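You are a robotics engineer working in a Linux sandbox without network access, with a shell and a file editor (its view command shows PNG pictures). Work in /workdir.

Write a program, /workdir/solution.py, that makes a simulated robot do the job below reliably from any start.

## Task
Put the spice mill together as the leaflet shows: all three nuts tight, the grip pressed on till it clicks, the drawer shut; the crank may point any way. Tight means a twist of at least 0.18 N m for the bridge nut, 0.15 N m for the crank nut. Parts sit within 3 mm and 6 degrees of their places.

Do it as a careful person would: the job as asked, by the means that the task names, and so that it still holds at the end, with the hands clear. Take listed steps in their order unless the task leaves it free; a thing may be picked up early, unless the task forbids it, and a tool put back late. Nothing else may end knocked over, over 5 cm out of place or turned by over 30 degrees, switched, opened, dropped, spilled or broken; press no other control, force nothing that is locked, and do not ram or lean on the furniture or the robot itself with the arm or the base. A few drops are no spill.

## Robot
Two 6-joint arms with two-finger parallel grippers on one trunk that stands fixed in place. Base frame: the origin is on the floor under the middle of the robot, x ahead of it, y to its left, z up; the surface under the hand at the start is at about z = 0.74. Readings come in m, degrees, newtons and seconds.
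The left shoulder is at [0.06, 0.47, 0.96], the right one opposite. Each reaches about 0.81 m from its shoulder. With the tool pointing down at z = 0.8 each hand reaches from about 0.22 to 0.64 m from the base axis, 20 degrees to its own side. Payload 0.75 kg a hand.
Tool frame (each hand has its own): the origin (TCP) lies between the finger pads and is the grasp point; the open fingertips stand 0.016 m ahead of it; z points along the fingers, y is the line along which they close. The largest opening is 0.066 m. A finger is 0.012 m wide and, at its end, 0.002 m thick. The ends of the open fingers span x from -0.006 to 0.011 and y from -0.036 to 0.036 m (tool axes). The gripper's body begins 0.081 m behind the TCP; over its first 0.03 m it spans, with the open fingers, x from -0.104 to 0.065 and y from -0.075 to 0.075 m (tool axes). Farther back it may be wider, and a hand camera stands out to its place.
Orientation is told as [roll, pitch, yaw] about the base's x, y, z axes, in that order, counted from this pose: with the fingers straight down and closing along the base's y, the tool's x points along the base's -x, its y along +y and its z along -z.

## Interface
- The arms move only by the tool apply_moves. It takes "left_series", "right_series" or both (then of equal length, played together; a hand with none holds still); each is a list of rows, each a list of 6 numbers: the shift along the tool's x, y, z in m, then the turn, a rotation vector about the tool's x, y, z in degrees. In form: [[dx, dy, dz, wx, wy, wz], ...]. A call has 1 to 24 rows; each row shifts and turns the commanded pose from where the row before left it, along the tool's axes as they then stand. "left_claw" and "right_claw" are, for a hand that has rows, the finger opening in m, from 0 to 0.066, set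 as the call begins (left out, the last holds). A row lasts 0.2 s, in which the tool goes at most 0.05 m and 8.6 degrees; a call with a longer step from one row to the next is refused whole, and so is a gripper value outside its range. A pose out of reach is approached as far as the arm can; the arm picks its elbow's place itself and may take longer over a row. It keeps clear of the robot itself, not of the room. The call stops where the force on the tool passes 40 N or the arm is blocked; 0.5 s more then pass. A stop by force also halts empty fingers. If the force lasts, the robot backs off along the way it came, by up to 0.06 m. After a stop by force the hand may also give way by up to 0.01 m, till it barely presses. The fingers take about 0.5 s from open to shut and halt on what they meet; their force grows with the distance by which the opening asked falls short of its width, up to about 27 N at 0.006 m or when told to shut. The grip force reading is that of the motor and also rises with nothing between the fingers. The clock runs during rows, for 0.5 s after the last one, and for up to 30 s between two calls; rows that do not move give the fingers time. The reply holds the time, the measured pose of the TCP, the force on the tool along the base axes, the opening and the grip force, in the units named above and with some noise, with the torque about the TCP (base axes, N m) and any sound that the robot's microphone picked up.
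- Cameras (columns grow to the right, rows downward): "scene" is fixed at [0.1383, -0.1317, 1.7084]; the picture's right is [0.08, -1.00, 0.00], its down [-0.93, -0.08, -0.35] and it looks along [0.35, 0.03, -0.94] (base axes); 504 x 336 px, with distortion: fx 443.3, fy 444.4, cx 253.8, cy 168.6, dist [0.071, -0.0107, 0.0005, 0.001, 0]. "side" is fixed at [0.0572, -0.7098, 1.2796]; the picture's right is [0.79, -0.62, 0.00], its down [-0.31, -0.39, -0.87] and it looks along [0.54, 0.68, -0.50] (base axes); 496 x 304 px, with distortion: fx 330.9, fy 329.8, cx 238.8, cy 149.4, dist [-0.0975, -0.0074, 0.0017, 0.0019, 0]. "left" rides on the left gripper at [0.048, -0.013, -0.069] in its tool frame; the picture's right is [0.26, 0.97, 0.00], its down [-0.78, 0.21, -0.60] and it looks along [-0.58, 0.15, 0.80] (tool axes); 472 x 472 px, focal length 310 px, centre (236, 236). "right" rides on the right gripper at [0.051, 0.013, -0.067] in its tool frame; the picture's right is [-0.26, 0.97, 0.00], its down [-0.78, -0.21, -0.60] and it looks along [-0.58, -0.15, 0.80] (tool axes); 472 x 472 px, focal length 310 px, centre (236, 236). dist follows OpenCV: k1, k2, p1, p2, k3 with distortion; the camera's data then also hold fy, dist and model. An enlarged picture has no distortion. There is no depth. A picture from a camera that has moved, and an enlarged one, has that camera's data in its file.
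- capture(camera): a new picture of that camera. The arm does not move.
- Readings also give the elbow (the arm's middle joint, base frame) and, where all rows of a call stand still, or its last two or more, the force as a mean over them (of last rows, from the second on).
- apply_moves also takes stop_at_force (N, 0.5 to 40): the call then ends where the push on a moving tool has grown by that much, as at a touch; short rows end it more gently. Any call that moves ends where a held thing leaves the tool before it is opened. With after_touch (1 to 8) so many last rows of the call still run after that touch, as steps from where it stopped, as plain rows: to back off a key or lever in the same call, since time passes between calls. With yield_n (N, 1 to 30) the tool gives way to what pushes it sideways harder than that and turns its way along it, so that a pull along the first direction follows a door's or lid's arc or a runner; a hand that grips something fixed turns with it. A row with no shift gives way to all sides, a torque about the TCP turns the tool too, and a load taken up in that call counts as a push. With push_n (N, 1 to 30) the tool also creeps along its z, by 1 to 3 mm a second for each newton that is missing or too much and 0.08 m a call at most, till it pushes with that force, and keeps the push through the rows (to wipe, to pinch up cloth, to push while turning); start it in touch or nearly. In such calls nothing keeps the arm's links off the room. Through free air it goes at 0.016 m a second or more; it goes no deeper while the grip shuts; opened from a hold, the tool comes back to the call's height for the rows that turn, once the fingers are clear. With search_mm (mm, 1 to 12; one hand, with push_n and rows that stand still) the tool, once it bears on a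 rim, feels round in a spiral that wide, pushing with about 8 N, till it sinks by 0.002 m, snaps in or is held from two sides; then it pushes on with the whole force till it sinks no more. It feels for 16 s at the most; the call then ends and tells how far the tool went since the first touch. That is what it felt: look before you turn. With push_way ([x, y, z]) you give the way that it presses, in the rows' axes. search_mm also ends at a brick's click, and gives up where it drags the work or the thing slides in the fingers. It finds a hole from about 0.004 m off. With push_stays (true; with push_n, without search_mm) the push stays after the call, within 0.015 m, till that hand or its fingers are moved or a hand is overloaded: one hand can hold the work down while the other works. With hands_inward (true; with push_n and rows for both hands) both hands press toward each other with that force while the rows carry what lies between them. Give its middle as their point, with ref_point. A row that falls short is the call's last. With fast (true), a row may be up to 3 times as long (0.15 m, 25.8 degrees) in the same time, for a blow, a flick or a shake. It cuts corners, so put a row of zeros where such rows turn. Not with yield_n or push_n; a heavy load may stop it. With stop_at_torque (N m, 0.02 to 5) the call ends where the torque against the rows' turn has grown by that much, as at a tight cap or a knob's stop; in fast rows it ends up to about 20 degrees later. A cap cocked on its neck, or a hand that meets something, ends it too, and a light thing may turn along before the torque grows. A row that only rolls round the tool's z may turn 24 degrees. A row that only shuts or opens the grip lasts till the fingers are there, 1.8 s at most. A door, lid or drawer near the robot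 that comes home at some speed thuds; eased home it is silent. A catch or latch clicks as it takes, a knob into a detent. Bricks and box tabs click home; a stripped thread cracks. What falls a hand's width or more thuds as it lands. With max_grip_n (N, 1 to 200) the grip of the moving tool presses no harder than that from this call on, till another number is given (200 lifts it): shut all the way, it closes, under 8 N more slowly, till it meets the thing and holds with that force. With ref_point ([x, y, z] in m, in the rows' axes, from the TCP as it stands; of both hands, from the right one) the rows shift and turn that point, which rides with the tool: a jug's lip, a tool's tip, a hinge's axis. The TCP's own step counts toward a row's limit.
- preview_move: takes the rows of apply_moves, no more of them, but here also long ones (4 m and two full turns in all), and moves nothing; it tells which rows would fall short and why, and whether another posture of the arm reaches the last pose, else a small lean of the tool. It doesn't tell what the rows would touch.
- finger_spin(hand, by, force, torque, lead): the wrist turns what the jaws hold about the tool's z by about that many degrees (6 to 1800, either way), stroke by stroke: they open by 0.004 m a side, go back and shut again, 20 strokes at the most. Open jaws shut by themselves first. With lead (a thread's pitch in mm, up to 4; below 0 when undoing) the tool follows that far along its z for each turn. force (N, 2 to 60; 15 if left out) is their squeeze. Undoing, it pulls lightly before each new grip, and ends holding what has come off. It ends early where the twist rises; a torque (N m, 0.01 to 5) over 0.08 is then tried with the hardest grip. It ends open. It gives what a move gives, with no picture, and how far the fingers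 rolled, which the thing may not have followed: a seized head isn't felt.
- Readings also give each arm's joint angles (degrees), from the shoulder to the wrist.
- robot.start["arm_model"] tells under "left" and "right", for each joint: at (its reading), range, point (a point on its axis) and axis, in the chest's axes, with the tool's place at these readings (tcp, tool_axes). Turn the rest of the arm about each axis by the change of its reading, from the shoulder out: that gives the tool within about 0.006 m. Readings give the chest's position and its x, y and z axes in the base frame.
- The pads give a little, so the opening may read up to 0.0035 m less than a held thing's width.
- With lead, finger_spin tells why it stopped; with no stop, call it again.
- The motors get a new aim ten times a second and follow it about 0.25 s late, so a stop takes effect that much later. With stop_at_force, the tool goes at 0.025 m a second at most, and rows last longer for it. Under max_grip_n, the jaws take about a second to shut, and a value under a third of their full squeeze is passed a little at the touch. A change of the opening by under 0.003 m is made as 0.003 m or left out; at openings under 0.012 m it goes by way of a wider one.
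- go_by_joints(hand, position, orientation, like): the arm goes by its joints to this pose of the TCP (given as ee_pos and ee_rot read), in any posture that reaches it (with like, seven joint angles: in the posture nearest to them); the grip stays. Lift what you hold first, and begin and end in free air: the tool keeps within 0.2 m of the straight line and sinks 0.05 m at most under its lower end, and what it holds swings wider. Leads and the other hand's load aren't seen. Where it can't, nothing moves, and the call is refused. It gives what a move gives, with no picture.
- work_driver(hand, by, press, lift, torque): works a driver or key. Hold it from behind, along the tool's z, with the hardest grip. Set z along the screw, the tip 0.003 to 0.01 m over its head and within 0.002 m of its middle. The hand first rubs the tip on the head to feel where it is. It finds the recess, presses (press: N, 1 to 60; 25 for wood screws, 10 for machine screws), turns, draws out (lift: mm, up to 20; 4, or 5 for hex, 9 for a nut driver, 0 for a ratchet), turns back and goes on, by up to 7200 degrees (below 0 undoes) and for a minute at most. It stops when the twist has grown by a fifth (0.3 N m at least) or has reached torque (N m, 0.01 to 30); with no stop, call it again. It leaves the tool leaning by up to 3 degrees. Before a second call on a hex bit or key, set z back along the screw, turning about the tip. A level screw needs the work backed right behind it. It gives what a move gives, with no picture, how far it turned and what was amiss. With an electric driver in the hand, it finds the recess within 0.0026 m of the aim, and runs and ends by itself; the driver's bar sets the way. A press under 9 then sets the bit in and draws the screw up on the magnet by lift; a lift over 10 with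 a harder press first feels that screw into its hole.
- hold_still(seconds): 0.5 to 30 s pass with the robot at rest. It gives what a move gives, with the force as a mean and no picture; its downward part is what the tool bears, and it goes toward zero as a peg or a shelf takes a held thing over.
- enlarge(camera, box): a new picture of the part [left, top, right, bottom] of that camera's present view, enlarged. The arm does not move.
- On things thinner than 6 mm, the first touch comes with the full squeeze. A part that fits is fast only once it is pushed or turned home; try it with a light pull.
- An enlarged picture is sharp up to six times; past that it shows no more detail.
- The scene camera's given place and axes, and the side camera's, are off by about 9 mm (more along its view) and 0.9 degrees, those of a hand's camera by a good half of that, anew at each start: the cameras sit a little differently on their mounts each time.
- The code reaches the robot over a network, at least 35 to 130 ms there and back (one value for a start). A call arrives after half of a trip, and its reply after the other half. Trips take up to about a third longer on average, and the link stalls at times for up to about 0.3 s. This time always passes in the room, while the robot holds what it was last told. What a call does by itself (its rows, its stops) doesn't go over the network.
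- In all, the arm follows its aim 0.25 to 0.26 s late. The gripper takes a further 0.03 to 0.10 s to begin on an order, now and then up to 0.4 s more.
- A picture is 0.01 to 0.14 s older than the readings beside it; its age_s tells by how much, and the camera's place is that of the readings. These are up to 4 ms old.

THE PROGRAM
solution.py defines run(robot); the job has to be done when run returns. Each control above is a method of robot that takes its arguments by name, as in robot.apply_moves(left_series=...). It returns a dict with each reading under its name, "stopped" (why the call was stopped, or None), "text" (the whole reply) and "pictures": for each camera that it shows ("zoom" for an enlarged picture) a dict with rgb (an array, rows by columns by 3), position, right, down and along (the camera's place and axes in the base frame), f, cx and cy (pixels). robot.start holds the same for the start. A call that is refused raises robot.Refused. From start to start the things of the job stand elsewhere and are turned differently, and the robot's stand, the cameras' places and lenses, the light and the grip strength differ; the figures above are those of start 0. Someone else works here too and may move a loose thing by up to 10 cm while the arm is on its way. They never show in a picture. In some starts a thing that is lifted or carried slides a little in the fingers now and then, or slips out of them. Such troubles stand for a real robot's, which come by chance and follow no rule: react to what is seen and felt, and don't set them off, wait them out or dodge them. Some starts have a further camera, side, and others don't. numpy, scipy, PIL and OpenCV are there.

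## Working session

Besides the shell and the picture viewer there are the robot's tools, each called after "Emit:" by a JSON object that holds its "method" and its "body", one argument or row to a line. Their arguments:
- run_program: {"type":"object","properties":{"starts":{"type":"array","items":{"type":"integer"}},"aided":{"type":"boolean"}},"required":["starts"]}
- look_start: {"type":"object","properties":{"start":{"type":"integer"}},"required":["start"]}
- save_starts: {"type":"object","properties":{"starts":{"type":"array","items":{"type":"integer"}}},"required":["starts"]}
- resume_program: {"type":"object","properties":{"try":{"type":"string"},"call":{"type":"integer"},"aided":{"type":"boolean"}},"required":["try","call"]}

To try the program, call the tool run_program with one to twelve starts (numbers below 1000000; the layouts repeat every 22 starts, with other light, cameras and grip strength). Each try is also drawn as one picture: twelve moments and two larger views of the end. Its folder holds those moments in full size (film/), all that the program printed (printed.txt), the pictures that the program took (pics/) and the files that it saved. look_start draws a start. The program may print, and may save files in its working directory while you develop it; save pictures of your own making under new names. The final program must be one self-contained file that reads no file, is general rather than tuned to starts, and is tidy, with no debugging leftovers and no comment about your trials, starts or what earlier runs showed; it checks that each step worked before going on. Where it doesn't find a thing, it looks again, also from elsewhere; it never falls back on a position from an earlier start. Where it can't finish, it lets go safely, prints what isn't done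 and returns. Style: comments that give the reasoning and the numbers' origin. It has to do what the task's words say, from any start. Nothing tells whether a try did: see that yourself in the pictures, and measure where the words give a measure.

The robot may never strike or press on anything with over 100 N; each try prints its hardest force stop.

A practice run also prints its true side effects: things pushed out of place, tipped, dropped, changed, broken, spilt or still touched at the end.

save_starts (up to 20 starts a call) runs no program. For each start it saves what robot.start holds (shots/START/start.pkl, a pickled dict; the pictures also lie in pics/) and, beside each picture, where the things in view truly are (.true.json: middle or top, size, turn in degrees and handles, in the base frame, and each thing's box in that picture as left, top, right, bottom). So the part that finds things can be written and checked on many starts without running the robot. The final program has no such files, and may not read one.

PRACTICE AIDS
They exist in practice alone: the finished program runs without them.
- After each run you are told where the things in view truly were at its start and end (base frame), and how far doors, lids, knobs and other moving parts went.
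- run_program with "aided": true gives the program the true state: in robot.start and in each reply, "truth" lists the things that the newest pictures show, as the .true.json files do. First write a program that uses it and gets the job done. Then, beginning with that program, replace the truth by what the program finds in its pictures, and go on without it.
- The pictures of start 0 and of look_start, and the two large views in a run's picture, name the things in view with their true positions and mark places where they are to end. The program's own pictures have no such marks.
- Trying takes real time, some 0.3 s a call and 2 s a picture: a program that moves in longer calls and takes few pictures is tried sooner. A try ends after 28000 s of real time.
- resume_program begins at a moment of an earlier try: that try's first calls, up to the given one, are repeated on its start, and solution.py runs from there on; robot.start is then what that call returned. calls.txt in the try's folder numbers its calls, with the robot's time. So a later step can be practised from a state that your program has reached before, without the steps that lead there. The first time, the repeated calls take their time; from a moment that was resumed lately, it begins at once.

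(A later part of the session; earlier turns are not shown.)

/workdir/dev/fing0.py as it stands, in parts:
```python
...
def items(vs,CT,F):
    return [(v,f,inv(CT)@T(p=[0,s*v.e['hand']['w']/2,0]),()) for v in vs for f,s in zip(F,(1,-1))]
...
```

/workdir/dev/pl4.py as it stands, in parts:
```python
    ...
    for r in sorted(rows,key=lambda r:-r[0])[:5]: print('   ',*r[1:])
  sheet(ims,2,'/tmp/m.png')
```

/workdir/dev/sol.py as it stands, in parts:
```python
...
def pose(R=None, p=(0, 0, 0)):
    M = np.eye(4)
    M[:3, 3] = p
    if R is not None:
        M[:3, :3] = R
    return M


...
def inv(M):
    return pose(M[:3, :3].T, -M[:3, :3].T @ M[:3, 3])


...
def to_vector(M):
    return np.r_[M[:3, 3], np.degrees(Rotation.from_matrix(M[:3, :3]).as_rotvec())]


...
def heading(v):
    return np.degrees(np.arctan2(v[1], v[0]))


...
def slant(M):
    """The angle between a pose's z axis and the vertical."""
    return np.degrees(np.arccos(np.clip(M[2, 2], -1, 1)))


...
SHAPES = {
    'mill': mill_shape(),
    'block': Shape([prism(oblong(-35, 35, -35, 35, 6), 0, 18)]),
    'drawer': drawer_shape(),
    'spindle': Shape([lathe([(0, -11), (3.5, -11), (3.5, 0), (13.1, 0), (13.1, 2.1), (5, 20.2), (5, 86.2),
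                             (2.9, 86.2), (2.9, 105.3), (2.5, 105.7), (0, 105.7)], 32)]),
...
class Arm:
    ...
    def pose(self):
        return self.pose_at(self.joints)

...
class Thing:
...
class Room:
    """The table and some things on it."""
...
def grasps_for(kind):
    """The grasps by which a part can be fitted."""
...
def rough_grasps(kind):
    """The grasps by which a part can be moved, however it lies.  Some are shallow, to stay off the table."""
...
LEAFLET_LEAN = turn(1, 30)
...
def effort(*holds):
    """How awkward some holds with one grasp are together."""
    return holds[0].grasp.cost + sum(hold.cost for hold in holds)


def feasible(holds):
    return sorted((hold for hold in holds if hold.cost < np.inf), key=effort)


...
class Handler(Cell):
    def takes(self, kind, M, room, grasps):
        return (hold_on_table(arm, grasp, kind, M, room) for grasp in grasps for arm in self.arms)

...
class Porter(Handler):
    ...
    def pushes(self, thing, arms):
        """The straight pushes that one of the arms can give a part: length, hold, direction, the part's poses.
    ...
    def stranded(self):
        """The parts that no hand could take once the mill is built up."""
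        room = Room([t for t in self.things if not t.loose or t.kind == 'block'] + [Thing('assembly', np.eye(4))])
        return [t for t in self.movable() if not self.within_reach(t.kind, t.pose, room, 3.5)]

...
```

```bash
cd /workdir; python - <<'EOF'
import cv2,numpy as np
fs=['runs/042_start28/d0190_grip.jpg','runs/042_start28/pics/1090_zoom.png','runs/042_start28/pics/000_side.png','runs/042_start32/d0403_hopper.jpg','runs/042_start32/d0388_hopper.jpg','runs/042_start28/pics/1076_zoom.png']
ims=[]
for f in fs:
    a=cv2.imread(f)
    if a is None: a=np.zeros((10,10,3),np.uint8)
    s=500/max(a.shape[:2]); a=cv2.resize(a,None,fx=s,fy=s,interpolation=cv2.INTER_AREA); b=np.zeros((500,500,3),np.uint8); b[:a.shape[0],:a.shape[1]]=a[:500,:500]; ims.append(b)
cv2.imwrite('/tmp/m.png',np.vstack([np.hstack(ims[:3]),np.hstack(ims[3:])]))
EOF
cat > /workdir/m2.py <<'EOF'
import cv2,numpy as np,sys
# python m2.py cols size files -> /tmp/m.png
cols,S=int(sys.argv[1]),int(sys.argv[2]); ims=[]
for f in sys.argv[3:]:
    a=cv2.imread(f)
    if a is None: a=np.zeros((10,10,3),np.uint8)
    s=S/max(a.shape[:2]); a=cv2.resize(a,None,fx=s,fy=s,interpolation=cv2.INTER_AREA); b=np.zeros((S,S,3),np.uint8); b[:min(S,a.shape[0]),:min(S,a.shape[1])]=a[:S,:S]
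    cv2.putText(b,f.split('/')[-1][:22],(3,14),0,0.45,(0,255,255),1); ims.append(b)
while len(ims)%cols: ims.append(np.zeros((S,S,3),np.uint8))
cv2.imwrite('/tmp/m.png',np.vstack([np.hstack(ims[i:i+cols]) for i in range(0,len(ims),cols)]))
EOF
```

```text
(no output)
```

View /tmp/m.png

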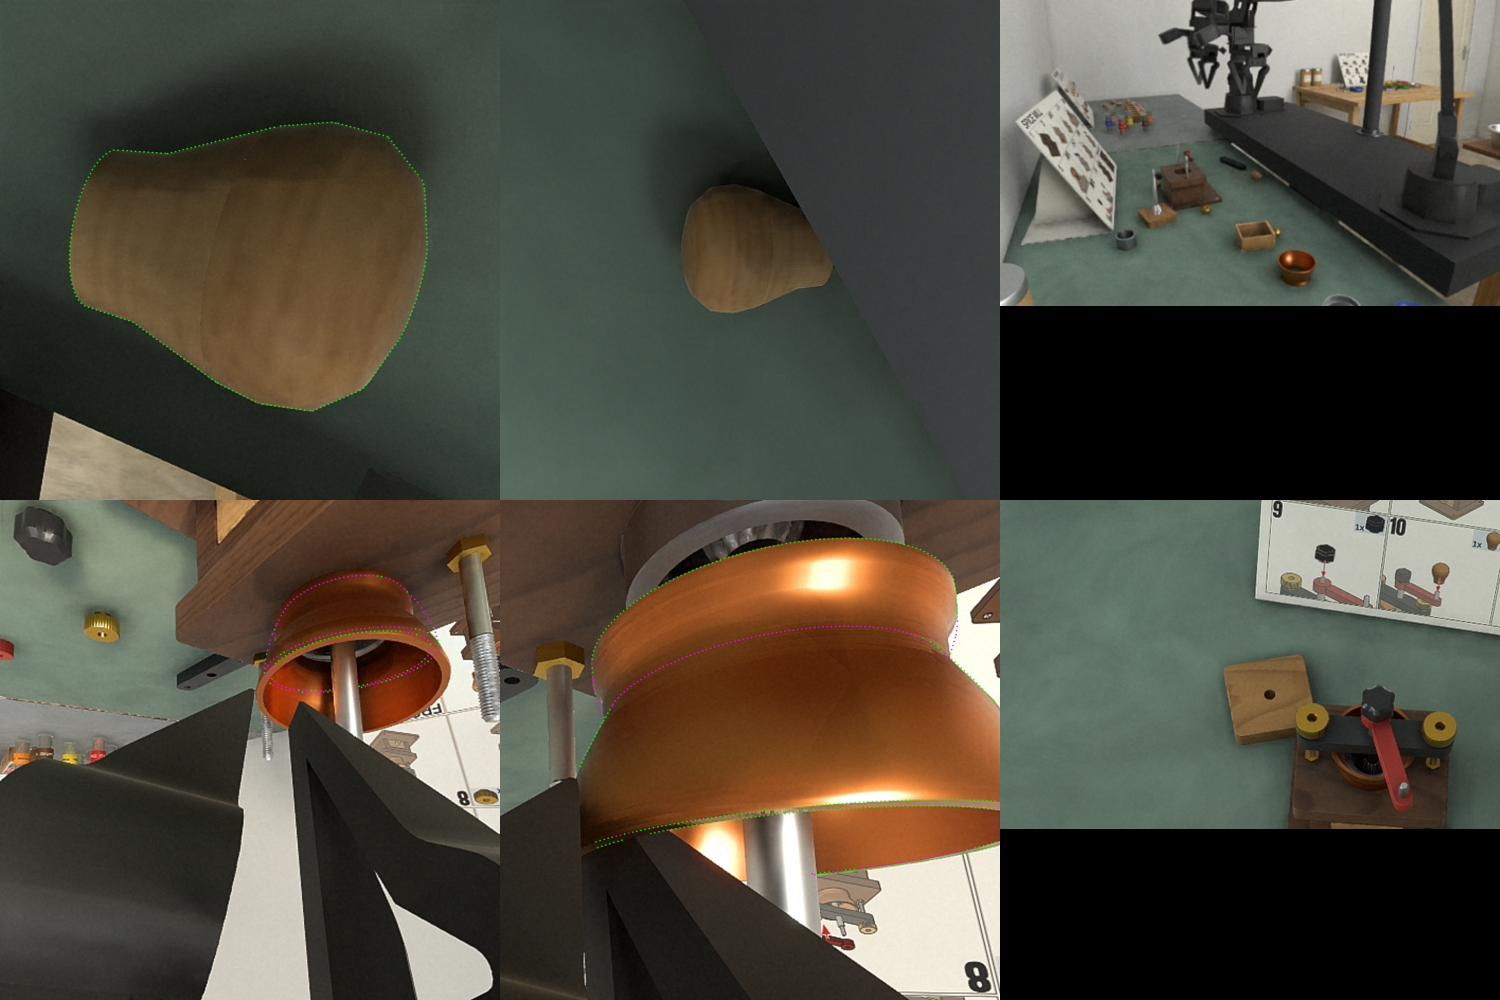

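```bash
cd /workdir; sed -n 80,120p dev/hooks.py; cat dev/off.py; sed -n '/==== STEP 10/,/Trying/p' runs/042_start23/printed.txt | cut -c1-200 | head -30; grep -E "^(72[89]|73[0-9]|74[0-9]|750) " runs/042_start23/moves.txt | cut -c1-230 | head -12
```

```text
    pickle.dump((cell.robot.n,state(cell,{}),cell.robot.start),open(f'ck_{tag}.pkl','wb')); print(f'CHECKPOINT {tag} call {cell.robot.n} t {cell.robot.t} wall {time.time()-T0:.0f}')
def restore(robot,path):
    n,st,start=pickle.load(open(path,'rb')); r=Rec(robot,n); ROBOT[0]=r; cell=unstate(st,r,{})
    for a in cell.arms: a.take(robot.start)
    r.start=start
    if not hasattr(cell,'stand'): cell.stand=Thing('stand',cell.arms[0].base); cell.things.append(cell.stand)
    return cell
T0=time.time()
def again(f,*a):
    try: return f(*a)
    except Trouble as e: print('TROUBLE',e); return f(*a)
from od import *
class Fake:
    def __init__(s,i): s.start=pickle.load(open(f'/workdir/shots/{i}/start.pkl','rb'))
def cell_for(i,cls=None):
    c=(cls or globals().get('Job',Handler))(Fake(i)); p,th=over(i); W=inv(th[0][1])
    if not any(k=='block' for k,M in th): th+=[('block',M@shift(z=-18)) for k,M in th if k=='spindle']
    for a in c.arms: a.base=W
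    c.base=c.stand.pose=W; c.area=(190+W[0,3],260,-470,470)
    for k,M in th[1:]: c.things.append(Thing(k,W@M))
    M=pickle.load(open('/workdir/dev/leaf.pkl','rb'))[i]; c.things.append(Thing('leaflet',shift(-3,0,-4.3)@M))
    return c
SEAT={'drawer':shift(-6,0,7.5),'spindle':shift(z=58),'ring':shift(z=58),'hopper':shift(z=74),'bridge':shift(z=108)@turn(2,90)}
def upto(c,kind):
    nuts=[shift(0,48,122),shift(0,-48,122)]
    for k in ['drawer','spindle','ring','hopper','bridge','nut','crank']:
        if k==kind: break
        for t in c.things:
            if t.kind==k: t.pose=SEAT[k] if k!='nut' else nuts.pop(); t.loose=False
    return c
==== STEP 10 put the crank on call 727 t 1075.3
  TEAMS [(105, inf), (120, np.float64(4.1)), (135, inf), (150, np.float64(3.8)), (165, np.float64(4.0)), (180, np.float64(2.1)), (-165, np.float64(2.2)), (-150, np.float64(2.3)), (-135, np.float64(3.9
PLAN crank right 1.3 0.5 [30.5  -0.   18.29] 30 [   0.    0.  144.   -0.   -0. -150.]
   see 731 crank 0.91 n261 d [ 1.84  0.12  1.06  0.04 -0.63 -0.13]
   ! 732 {'stopped': 'stopped in row 4 (right hand): the force on the tool passed its limit at 46 N (the readings are from after the stop); the commanded pose 
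   see 733 crank 0.91 n299 d [-0.74 -0.38  0.33  0.43 -0.63 -0.53]
   ! 744 {'stopped': 'stopped in row 7 (right hand): the force on the tool passed its limit at 40 N (the readings are from after the stop); the commanded pose 
   ! 747 {'stopped': 'stopped in row 13 (right hand): the force on the tool passed its limit at 41 N (the readings are from after the stop); the commanded pose
   ! 750 {'stopped': 'stopped in row 11 (right hand): the force on the tool passed its limit at 40 N (the readings are from after the stop); the commanded pose
before [-16.6   20.19  11.43  -0.15  -0.33   3.5 ]
Trying to put the crank on: the hand did not get to the crank.
728 1092.7 apply l 21 [ -23.   524.5 -144.1   -2.8   23.3   -8.7] {} -> [0.3014, 0.5631, 1.1286] [-2.6, -3.4, 20.2] F [0.8, -0.1, 1.8] T [0.04, -0.05, 0.04] w 0.0425 0.2 
729 1098.1 apply r 24 [ 47.4 551.  200.4  -1.1 -29.  -11.7] {'right_claw': 0.066} -> [0.4621, -0.0953, 0.8105] [-4.5, -30.2, -2.7] F [-1.3, -3.3, 0.8] T [-0.06, 0.05, -0.03] w 0.0655 0.1 
730 1098.8 apply r 1 [ 1.3  6.4  4.4 -1.3 -0.5  0.2] {} -> [0.4643, -0.0907, 0.8057] [-3.4, -30.6, -3.1] F [-1.2, -2.2, 0.2] T [-0.03, 0.03, -0.03] w 0.0655 0.1 
732 1101.0 apply r 4 [-0.7  2.8 26.3 -0.4 -0.8  0. ] {} -> [0.47, -0.0879, 0.799] [-5.4, -31.1, 1.4] F [-1.9, -1.9, 4.5] T [0.35, 0.05, 0.29] w 0.0644 0.1 {'stopped': 'stopped in row 4 (right hand): the force on the tool passed it
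734 1103.6 apply r 10 [-1.7 -1.6 18.8 -0.1  0.1  4.2] {} -> [0.4781, -0.0913, 0.7908] [-2.0, -31.4, -4.0] F [-3.7, -2.6, 2.2] T [0.02, 0.05, 0.09] w 0.0601 0.1 
735 1105.4 apply r 6 [ 2.9  0.8  9.6  0.4  0.1 -0.2] {} -> [0.4811, -0.0943, 0.7802] [-2.5, -31.3, -4.3] F [-2.6, -3.8, 2.4] T [-0.02, 0.07, -0.01] w 0.0605 0.0 
736 1106.3 apply r 2 [ 1.8  3.3  1.4 -0.2 -0.1 -0.4] {} -> [0.4826, -0.0938, 0.7784] [-2.8, -31.3, -3.8] F [-4.7, -7.0, 4.6] T [0.33, 0.03, 0.31] w 0.0596 0.2 
737 1107.3 apply r 2 [ 1.9  2.5 -1.2 -0.3 -0.   0. ] {} -> [0.4832, -0.0938, 0.7784] [-3.2, -31.3, -3.4] F [-5.9, -9.8, 3.9] T [0.5, -0.05, 0.52] w 0.0592 0.0 
738 1108.2 apply r 2 [ 2.4  2.5 -1.5 -0.5 -0.   0.3] {} -> [0.4838, -0.0931, 0.7784] [-3.2, -31.3, -3.0] F [-5.6, -10.5, 6.1] T [0.68, 0.0, 0.66] w 0.0585 0.1 
739 1109.2 apply r 2 [ 2.8  1.8 -1.8 -0.3 -0.   0.7] {} -> [0.4834, -0.0934, 0.7778] [-2.8, -31.4, -3.9] F [-4.7, -9.0, 6.0] T [0.7, 0.04, 0.75] w 0.0581 0.1 
740 1110.1 apply r 2 [ 2.5  2.1 -1.6 -0.3  0.1 -0.1] {} -> [0.4828, -0.0935, 0.7769] [-2.0, -31.5, -5.0] F [-2.7, -8.6, 6.7] T [0.84, 0.14, 0.72] w 0.058 0.1 
741 1111.1 apply r 2 [ 2.   2.2 -1.3 -0.1  0.1 -1. ] {} -> [0.4826, -0.0936, 0.7767] [-1.9, -31.4, -5.2] F [-2.0, -10.4, 6.9] T [0.87, 0.14, 0.62] w 0.0581 0.1 
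```

```bash
cd /workdir/dev; cat > ckl.py <<'EOF'
import sol
from sol import *
import pickle,sys,time
np.set_printoptions(precision=1,suppress=True,linewidth=200)
def unstate(o,memo,cls):
    if type(o) is tuple and o and isinstance(o[0],str) and o[0]=='@robot': return None
    if type(o) is tuple and o and isinstance(o[0],str) and o[0]=='@shape': return SHAPES.get(o[1])
    if type(o) is dict and '@cls' in o:
        if id(o) not in memo:
            c=cls if o['@cls']=='Job' else getattr(sol,o['@cls']); memo[id(o)]=x=c.__new__(c); x.__dict__.update({k:unstate(v,memo,cls) for k,v in o.items() if k!='@cls'})
        return memo[id(o)]
    if type(o) in(list,tuple): return type(o)(unstate(v,memo,cls) for v in o)
    if type(o) is dict: return {k:unstate(v,memo,cls) for k,v in o.items()}
    return o
def load(run,tag,cls=Job):
    n,st,start=pickle.load(open(f'/workdir/runs/{run}/ck_{tag}.pkl','rb')); return unstate(st,{},cls)
def thing(c,kind): return [t for t in c.things if t.kind==kind][0]
EOF
cat > a1.py <<'EOF'
from ckl import *
for run,kind in (('042_start23','grip'),('042_start32','bridge'),('042_start28','grip')):
    c=load(run,2); t=thing(c,kind)
    print(run,kind,to_vector(t.pose),[x.kind for x in c.stranded()],[a.offsets for a in c.arms],[to_vector(a.tool) for a in c.arms])
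    room = Room([x for x in c.things if not x.loose or x.kind == 'block'] + [Thing('assembly', np.eye(4))])
    print(' best rough',[(h.arm.side,round(effort(h),1)) for h in feasible(c.takes(kind,t.pose,room,rough_grasps(kind)))[:5]])
    print(' leaflet',to_vector(thing(c,'leaflet').pose@inv(LEAFLET_LEAN)))
    t0=time.time(); p=list(c.pushes(t,c.arms)); print(' pushes by hand',len(p),time.time()-t0,sorted({(round(heading(x[2])),x[1].arm.side,round(x[1].cost,1)) for x in p}))
    if run[-2:]=='23':
        sp=thing(c,'spindle')
        for a in c.arms:
          for g in grasps_for('spindle')[:18]:
            a.held=sp,inv(g.pose); a.width=10
            p=list(c.pushes(t,[a])); a.held=None
            print('   ',a.side,g.pose[:3,3],round(180-slant(g.pose)),sorted({(round(heading(x[2])),round(x[1].cost,1),max(y[0] for y in p if y[2] is x[2])) for x in p}))
EOF
python a1.py | cut -c1-400
```

```text
042_start23 grip [ 57.4 -16.5   7.7  -1.9  75.2   2.5] ['bridge', 'grip'] [array([-1.2,  0.4, -0.3,  3.4, -1.3,  1.2]), array([-0.3, -0.2, -0.3,  1.3, -1.2,  1. ])] [array([ 2.2, -0.8, -1.7, -0.3,  0. ,  0. ]), array([ 3.2, -0.2, -1. , -0.1,  0.3,  0. ])]
 best rough []
 leaflet [136.  -90.7  -0.2   0.2   0.4   3.2]
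 pushes by hand 0 0.2245042324066162 []
    left [-1.6  0.  58.9] 10 []
    left [-3.1  0.  58.5] 20 []
    left [-4.5  0.  57.8] 30 []
    left [-5.5  0.  57.1] 38 []
    left [-6.4  0.  56.4] 45 []
    left [-7.1  0.  55.5] 52 []
    left [-1.6  0.  74.9] 10 []
    left [-3.1  0.  74.5] 20 []
    left [-4.5  0.  73.8] 30 []
    left [-5.5  0.  73.1] 38 []
    left [-6.4  0.  72.4] 45 []
    left [-7.1  0.  71.5] 52 []
    left [-1.6  0.  88.9] 10 []
    left [-3.1  0.  88.5] 20 []
    left [-4.5  0.  87.8] 30 []
    left [-5.5  0.  87.1] 38 []
    left [-6.4  0.  86.4] 45 []
    left [-7.1  0.  85.5] 52 []
    right [-1.6  0.  58.9] 10 []
    right [-3.1  0.  58.5] 20 []
    right [-4.5  0.  57.8] 30 []
    right [-5.5  0.  57.1] 38 []
    right [-6.4  0.  56.4] 45 []
    right [-7.1  0.  55.5] 52 []
    right [-1.6  0.  74.9] 10 []
    right [-3.1  0.  74.5] 20 []
    right [-4.5  0.  73.8] 30 []
    right [-5.5  0.  73.1] 38 []
    right [-6.4  0.  72.4] 45 []
    right [-7.1  0.  71.5] 52 []
    right [-1.6  0.  88.9] 10 []
    right [-3.1  0.  88.5] 20 []
    right [-4.5  0.  87.8] 30 []
    right [-5.5  0.  87.1] 38 []
    right [-6.4  0.  86.4] 45 []
    right [-7.1  0.  85.5] 52 []
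042_start32 bridge [-406.9   44.2    0.     0.     0.    90. ] ['bridge'] [array([ 0.9, -0.1, -0.1, -3.3, -0.4, -0.1]), array([ 1.3,  0.1,  0. , -4.7,  0.5, -1.7])] [array([ 4.3,  0.2, -0.5, -0. ,  0. , -0. ]), array([ 2.6,  1. , -1. , -0.1,  0.2, -0. ])]
 best rough []
 leaflet [127.4  82.1   1.6  -0.   -0.1  -3.9]
 pushes by hand 0 5.237246990203857 []
042_start28 grip [-238.3  -23.3    7.7   26.5   71.9  -34.4] ['grip', 'bridge'] [array([ 0.1,  0.2,  0. , -0.9, -1.4,  4. ]), array([ 0.9,  0. ,  0.4, -3.1, -1. ,  0.2])] [array([ 2.9, -0.9, -1. , -0.3,  0. ,  0.1]), array([ 2.2,  0.6, -0.3, -0.1,  0.5,  0. ])]
 best rough []
 leaflet [162.2 -96.2  -1.1  -0.    0.2  -5.6]
 pushes by hand 25 5.616878032684326 [(-120, 'left', np.float64(1.7)), (-105, 'left', np.float64(1.1)), (-90, 'left', np.float64(1.1)), (90, 'right', np.float64(1.1)), (105, 'right', np.float64(0.9)), (120, 'right', np.float64(1.1)), (135, 'right', np.float64(1.7))]
```

```bash
cd /workdir; grep -h "SEATED" runs/03[67]_*/printed.txt runs/04*_*/printed.txt | awk '{print $2, $3}' | sort | awk '{a[$1]=a[$1]" "$2} END {for (k in a) print k, a[k]}'; grep -h "LEFT hopper" runs/03[67]_*/printed.txt runs/04*_*/printed.txt -B1 | grep -c wiggle;  grep -h "LEFT hopper" runs/03[67]_*/printed.txt runs/04*_*/printed.txt | wc -l; sed -n 1,59p src/20_vision.py; sed -n '/^SHAPES/,$p' src/10_shapes.py; cat dev/od.py; python - <<'EOF'
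import pickle
L=pickle.load(open('/workdir/dev/layouts.pkl','rb')); print(L[1])
EOF
```

```text
spindle  0.62 0.72 0.74 0.76 0.76 0.76 0.77 0.78 0.79 0.79 0.79 0.8 0.83
hopper  0.26 0.29 0.72 0.76 0.76 0.79 0.79 0.81 0.86 0.86 0.87 0.88 0.9
ring  0.71 0.72 0.72 0.73 0.75 0.76 0.77 0.79 0.8 0.81 0.89 0.91 0.92
drawer  0.52 0.56 0.56 0.64
crank  0.75 0.83 0.84 0.85 0.88 0.94 0.97
bridge  0.76 0.77 0.78 0.79 0.83 0.83 0.84 0.84 0.85 0.91 0.93 0.94
grip  0.39 0.4 0.58 0.84
5
14
# ---------------------------------------------------------------------------------------------------------------
# Seeing: a shape's edges are drawn into a picture and its pose is moved till they lie on the picture's edges
# ---------------------------------------------------------------------------------------------------------------

BORDER = 100        # pixels around an edge map, so that a shape can slide out of the picture


def camera_pose(picture):
    u, _, vt = np.linalg.svd(np.array([picture['right'], picture['down'], picture['along']]).T)
    return pose(u @ vt, np.asarray(picture['position']) * 1e3)


class View:
    """A picture without distortion, with the camera's pose and the things (shape, pose) that block its sight."""

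    def __init__(self, picture, camera, blockers=()):
        self.rgb, self.camera, self.blockers = picture['rgb'], camera, list(blockers)
        self.f, self.centre = picture['f'], np.array([picture['cx'], picture['cy']]) - 0.5
        self.image = cv2.GaussianBlur(self.rgb.astype(np.float32), (0, 0), 0.7)
        self.size = np.array(self.rgb.shape[1::-1])
        self.maps = {}

    def pixels(self, points):
        p = apply(inv(self.camera), points)
        return self.centre + self.f * p[..., :2] / np.maximum(p[..., 2:], 1)

    def hidden(self, points, things):
        """Which points lie over 1 mm behind a face of one of the things."""
        eye = self.camera[:3, 3]
        distance = norm(points - eye, axis=1)[:, None]
        rays = ((points - eye) / distance).astype(np.float32)
        hidden = np.zeros(len(points), bool)
        for shape, M in things:
            near = norm(np.cross(rays, apply(M, shape.middle) - eye), axis=1) < shape.radius
            if near.any():
                t = (apply(M, shape.points) - eye)[shape.triangles]
                volume = (np.cross(t[:, 0], t[:, 1]) * t[:, 2]).sum(1)
                t, volume = t[volume < -1e-3], volume[volume < -1e-3, None]
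                a, b, c = (rays[near] @ (np.cross(t[:, i - 2], t[:, i - 1]) / volume).T.astype(np.float32)
                           for i in range(3))
                hidden[near] |= ((a >= 0) & (b >= 0) & (c >= 0) & ((a + b + c) * (distance[near] - 1) > 1)).any(1)
        return hidden

    def outline(self, shape, M, others=(), spacing=5):
        """Points a few pixels apart on the edges that are in sight, and the edges' normals in the picture."""
        a, b = shape.points[shape.edges[:, 0]], shape.points[shape.edges[:, 1]]
        facing = ((apply(inv(M), self.camera[:3, 3]) - a)[:, None] * shape.normals).sum(2) > 0
        keep = (facing[:, 0] != facing[:, 1]) | (shape.sharp & facing[:, 0])
        a, b = apply(M, a[keep]), apply(M, b[keep])
        keep = np.minimum(*((p - self.camera[:3, 3]) @ self.camera[:3, 2] for p in (a, b))) > 5
        a, b = a[keep], b[keep]
        along = self.pixels(b) - self.pixels(a)
        length = np.minimum(norm(along, axis=1), 1500)
        total = np.r_[0, np.cumsum(length)]
        at = np.arange(spacing / 2, total[-1], spacing)
        e = np.searchsorted(total, at, side='right') - 1
        points = a[e] + (b[e] - a[e]) * ((at - total[e]) / length[e])[:, None]
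        u = self.pixels(points)
        keep = ((u > 3) & (u < self.size - 4)).all(1)
SHAPES = {
    'mill': mill_shape(),
    'block': Shape([prism(oblong(-35, 35, -35, 35, 6), 0, 18)]),
    'drawer': drawer_shape(),
    'spindle': Shape([lathe([(0, -11), (3.5, -11), (3.5, 0), (13.1, 0), (13.1, 2.1), (5, 20.2), (5, 86.2),
                             (2.9, 86.2), (2.9, 105.3), (2.5, 105.7), (0, 105.7)], 32)]),
    'ring': Shape([lathe([(15, 0), (19.8, 0), (21, 1.5), (21, 26), (16.8, 26), (14, 8), (15, 0)])]),
    'hopper': Shape([lathe([(21.5, 10), (21.5, 0), *HOPPER_PROFILE, (31.4, 34), (26, 20), (21.5, 10)], 48)]),
    'bridge': Shape([prism(oblong(-60, 60, -12, 12, 11, 6), 0, 14)],
                    [level(circle(r, 24, (x, 0)), 14) for r, x in ((3.7, -STUD_Y), (5.5, 0), (3.7, STUD_Y))]),
    'nut': Shape([lathe([(0, 0), (6.5, 0), (6.5, 5.5), (12.2, 5.5), (12.9, 6.4), (12.9, 14.7), (12.2, 16), (0, 16)])],
                 [level(circle(3.85, 24), 16)]),
    'crank': Shape([prism(circle(11), 0, 11.7), prism(oblong(8, 79, -7, 7, 6.9, 6), 0, 9.7),
                    lathe([(3.5, 9.7), (3.5, 24), (2.3, 25.2), (0, 25.2)], 24, (PIN, 0))],
                   [level(circle(3.3, 24), 11.7)]),
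    'cap': Shape([prism(circle(7), 0, 4), np.array([level(star(*r), z) for r, z in (
        ((0, 0), 4), ((13.07, 11.2), 4), ((13.07, 11.2), 15), ((10.06, 8.63), 18), ((0, 0), 18))])]),
    'grip': Shape([lathe([(0, 0), (8, 0), (8.5, 6), (12.5, 17), (13.5, 22), (13, 27), (10, 31), (5, 33), (0, 33)], 32)]),
    'leaflet': Shape([prism(oblong(0, 1, -210, 210), 9, 309)]),
}
FINGERS, FINGER_MASKS = finger_shapes(), finger_shapes(0.8)
import sys,glob,pickle; sys.path.insert(0,'/workdir/dev')
from sol import *
np.set_printoptions(precision=2,suppress=True,linewidth=200)
LAY=pickle.load(open('/workdir/dev/layouts.pkl','rb'))
NAMES={'spice drawer':'drawer','burr spindle':'spindle','ring burr':'ring','copper hopper':'hopper','mill bridge':'bridge','mill crank':'crank','bridge nut':'nut','crank nut':'cap','crank grip':'grip','spindle block':'block'}
def truth_pose(t):
    k=NAMES[t['name']]; c=np.array(t['centre'])*1e3; M=shift(c[0],c[1],740)@turn(2,t['yaw'])
    if k=='drawer': M=M@turn(2,90)@shift(9)
    if k=='crank': M=M@shift(-34)
    if k=='spindle': M=M@shift(z=18)
    if k=='grip': M=M@shift(z=12)@turn(1,75)@shift(z=-16.5)
    return k,M
def over(i):
    p,t,raw=pickle.load(open(glob.glob(f'/workdir/runs/01[123]_start{i}/over.pkl')[0],'rb'))
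    t=t['things'] if isinstance(t,dict) else t
    m=LAY[i]['mill']
    return p,[('mill',shift(m[0],m[1],740))]+[truth_pose(x) for x in t if x['name'] in NAMES]
def draw(view,items,im=None,sc=1):
    im=cv2.resize(view.rgb[:,:,::-1],None,fx=sc,fy=sc,interpolation=cv2.INTER_CUBIC) if im is None else im
    for shape,M,*oth in items:
        P,n=view.outline(shape,M,oth[0] if oth else (),4)
        if len(P)==0: continue
        u=view.pixels(P); off,w=view.nearest_edges(u,n,2)
        for p,o,k in zip(u,off,w): cv2.circle(im,tuple(np.int32(((p+0.5)*sc-0.5)*8)),6,(0,255,0) if abs(o)<1 and k>0.3 else (255,0,255),-1,cv2.LINE_AA,3)
    return im
def sheet(ims,cols,out,sc=1):
    ims=[cv2.resize(i,None,fx=sc,fy=sc,interpolation=cv2.INTER_AREA) for i in ims]
    h=max(i.shape[0] for i in ims); w=max(i.shape[1] for i in ims); M=np.zeros(((len(ims)+cols-1)//cols*h,cols*w,3),np.uint8)
    for k,i in enumerate(ims): r,c=divmod(k,cols); M[r*h:r*h+i.shape[0],c*w:c*w+i.shape[1]]=i
    cv2.imwrite(out,M)
{'mill': (np.float64(483.41207826194113), np.float64(29.35136671059444), 0), 'things': [{'name': 'spice drawer', 'centre': [0.336, 0.236, 0.756], 'size': [0.058, 0.089, 0.032], 'yaw': -79.0, 'tilt': 0, 'foot_top_z': [0.74, 0.772], 'box': [285, 91, 344, 165]}, {'name': 'burr spindle', 'centre': [0.487, 0.167, 0.805], 'size': [0.026, 0.026, 0.117], 'yaw': -69.0, 'tilt': 0, 'foot_top_z': [0.747, 0.864], 'box': [227, 205, 243, 262]}, {'name': 'ring burr', 'centre': [0.342, 0.135, 0.753], 'size': [0.042, 0.042, 0.026], 'yaw': -93.0, 'tilt': 0, 'foot_top_z': [0.74, 0.766], 'box': [220, 94, 254, 134]}, {'name': 'copper hopper', 'centre': [0.629, 0.295, 0.757], 'size': [0.068, 0.068, 0.034], 'yaw': -1.0, 'tilt': 0, 'foot_top_z': [0.74, 0.774], 'box': [266, 266, 302, 300]}, {'name': 'mill bridge',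 'centre': [0.232, -0.13, 0.747], 'size': [0.12, 0.024, 0.014], 'yaw': 91.0, 'tilt': 0, 'foot_top_z': [0.74, 0.754]}, {'name': 'mill crank', 'centre': [0.482, -0.087, 0.752], 'size': [0.09, 0.022, 0.025], 'yaw': 174.0, 'tilt': 0, 'foot_top_z': [0.74, 0.765], 'box': [56, 144, 71, 163]}, {'name': 'bridge nut', 'centre': [0.418, -0.256, 0.748], 'size': [0.026, 0.026, 0.016], 'yaw': 110.0, 'tilt': 0, 'foot_top_z': [0.74, 0.756]}, {'name': 'bridge nut', 'centre': [0.364, -0.071, 0.748], 'size': [0.026, 0.026, 0.016], 'yaw': -103.0, 'tilt': 0, 'foot_top_z': [0.74, 0.756], 'box': [52, 80, 78, 105]}, {'name': 'crank nut', 'centre': [0.303, -0.078, 0.749], 'size': [0.025, 0.025, 0.018], 'yaw': 134.0, 'tilt': 0, 'foot_top_z': [0.74, 0.758], 'box': [37, 18, 68, 48]}, {'name': 'crank grip', 'centre': [0.559, 0.013, 0.752], 'size': [0.027, 0.027, 0.033], 'yaw': 128.0, 'tilt': 74, 'foot_top_z': [0.731, 0.773]}, {'name': 'spindle block', 'centre': [0.487, 0.167, 0.749], 'size': [0.07, 0.07, 0.018], 'yaw': -69.0, 'tilt': 0, 'foot_top_z': [0.74, 0.758], 'box': [209, 185, 259, 231]}, {'name': 'leaflet', 'centre': [0.726, -0.056, 0.873], 'size': [0.42, 0.193, 0.265], 'yaw': -87.0, 'tilt': 0, 'foot_top_z': [0.74, 1.005], 'box': [0, 248, 209, 454]}]}
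```

```bash
cd /workdir; grep -l "SEATED hopper 0.26" runs/*/printed.txt; for f in $(grep -l "LEFT hopper" runs/03[67]_*/printed.txt runs/04*_*/printed.txt); do echo $f | cut -c6-17; awk '/PLAN hopper/{p=$0} /wiggle/{w=w"\n"$0} /==== STEP 5/{w=""} /LEFT hopper/{print substr(p,1,90) w; print $0; w=""} /SEATED hopper/{print}' $f | cut -c1-110; done 2>&1 | grep -A5 -B3 wiggle | head -50
```

```text
runs/037_start4/printed.txt
036_start2/p
PLAN hopper right 0.7 0.1 [-5.  33.7 37.4] 33 [ 0.   0.  75.5  0.   0.  50. ]
    wiggle [ 0.55  1.58  8.42  1.87 -2.64  0.36] 31.6 [-0.3  0.3  5.4]
    wiggle [-2.3  -1.34 -0.4   1.29 -1.87  0.48] 22.8 [ 2.3  2.1 -0.1]
  LEFT hopper 10 -0.4 [-2.3  -1.34 -0.4   1.29 -1.87  0.48]
  SEATED hopper 0.72 198 [-0.73  0.28 -0.21 -0.14 -0.23 -0.  ]
036_start5/p
PLAN hopper left 0.1 0.4 [ -1.74 -33.98  38.56] 17 [   0.     0.    75.5   -0.    -0.  -11
    wiggle [-1.72  0.32  0.92 -0.9  -0.72 -0.02] 15.3 [ 1.8 -1.4 -0.7]
  LEFT hopper 10 0.9 [-1.72  0.32  0.92 -0.9  -0.72 -0.02]
  SEATED hopper 0.79 185 [-0.48  0.25 -0.23  0.17 -0.17  0.  ]
036_start7/p
PLAN hopper left 0.2 0.5 [ -1.74 -33.98  38.56] 17 [   0.     0.    75.5   -0.    -0.  -11
    wiggle [-1.37  0.35  6.13 -1.15 -1.02  0.14] 18.9 [ 0.7  0.2 -1. ]
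    wiggle [-1.21 -1.39  3.53 -1.39 -1.14  0.3 ] 22.3 [-1.8  2.   5.4]
  LEFT hopper 10 3.5 [-1.21 -1.39  3.53 -1.39 -1.14  0.3 ]
PLAN hopper left 0.2 0.5 [ -1.74 -33.98  38.56] 17 [   0.     0.    75.5   -0.    -0.  -11
  LEFT hopper 10 0.4 [ 0.12 -1.18  0.36 -0.4  -0.68 -0.28]
  SEATED hopper 0.79 226 [ 1.53 -1.11 -0.16  0.28  0.02 -0.  ]
037_start16/
--
  SEATED hopper 0.81 212 [-0.9   0.27 -0.21  0.11 -0.01 -0.  ]
037_start4/p
PLAN hopper left 0.9 0.7 [ -6.16 -33.51  36.65] 40 [  0.    0.   75.5   0.    0.  -70. ]
    wiggle [ 1.69  0.01  9.85 -1.31 -1.92 -0.07] 19.5 [ 3.7 -1.1  4.5]
    wiggle [-1.34  1.29  0.28 -0.53 -0.88  0.14] 12.9 [ 1.  -0.3  2.4]
  LEFT hopper 10 0.3 [-1.34  1.29  0.28 -0.53 -0.88  0.14]
  SEATED hopper 0.26 178 [ -1.6    0.7  -11.22   2.79   0.97   0.01]
037_start7/p
PLAN hopper left 0.7 1.0 [ -1.74 -33.98  38.56] 17 [   0.     0.    75.5   -0.    -0.  -11
    wiggle [-2.31  0.06  2.85 -0.35 -0.49  0.02] 5.8 [ 1.8 -2.6 -1.2]
  LEFT hopper 10 0.6 [-0.74 -1.11  0.64 -0.83 -0.95  0.15]
  SEATED hopper 0.76 222 [-0.08 -0.38 -0.46  0.26  0.12 -0.  ]
041_start14/
PLAN hopper left 0.6 0.8 [ -0.   -34.02  38.7 ] 14 [  0.    0.   75.5  -0.   -0.  -90. ]
  LEFT hopper 10 -0.9 [ 0.78 -0.27 -0.94 -0.27 -0.39 -0.04]
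--
  SEATED hopper 0.87 185 [ 0.28 -0.15  0.02 -0.26  0.3  -0.  ]
042_start32/
PLAN hopper left 1.0 0.8 [ -7.07 -33.31  35.86] 47 [  0.    0.   75.5   0.    0.  -60. ]
    wiggle [-0.09 -2.2   7.53  0.3  -0.47 -0.61] 7.6 [-0.8 -0.2  5.9]
    wiggle [-1.53  2.18 -1.31  0.69  0.47 -0.31] -1.2 [ 1.8 -1.9  1.3]
  LEFT hopper 10 -1.3 [-1.53  2.18 -1.31  0.69  0.47 -0.31]
  SEATED hopper 0.29 182 [ -0.86   0.83 -10.64   0.43   2.01   0.  ]
```

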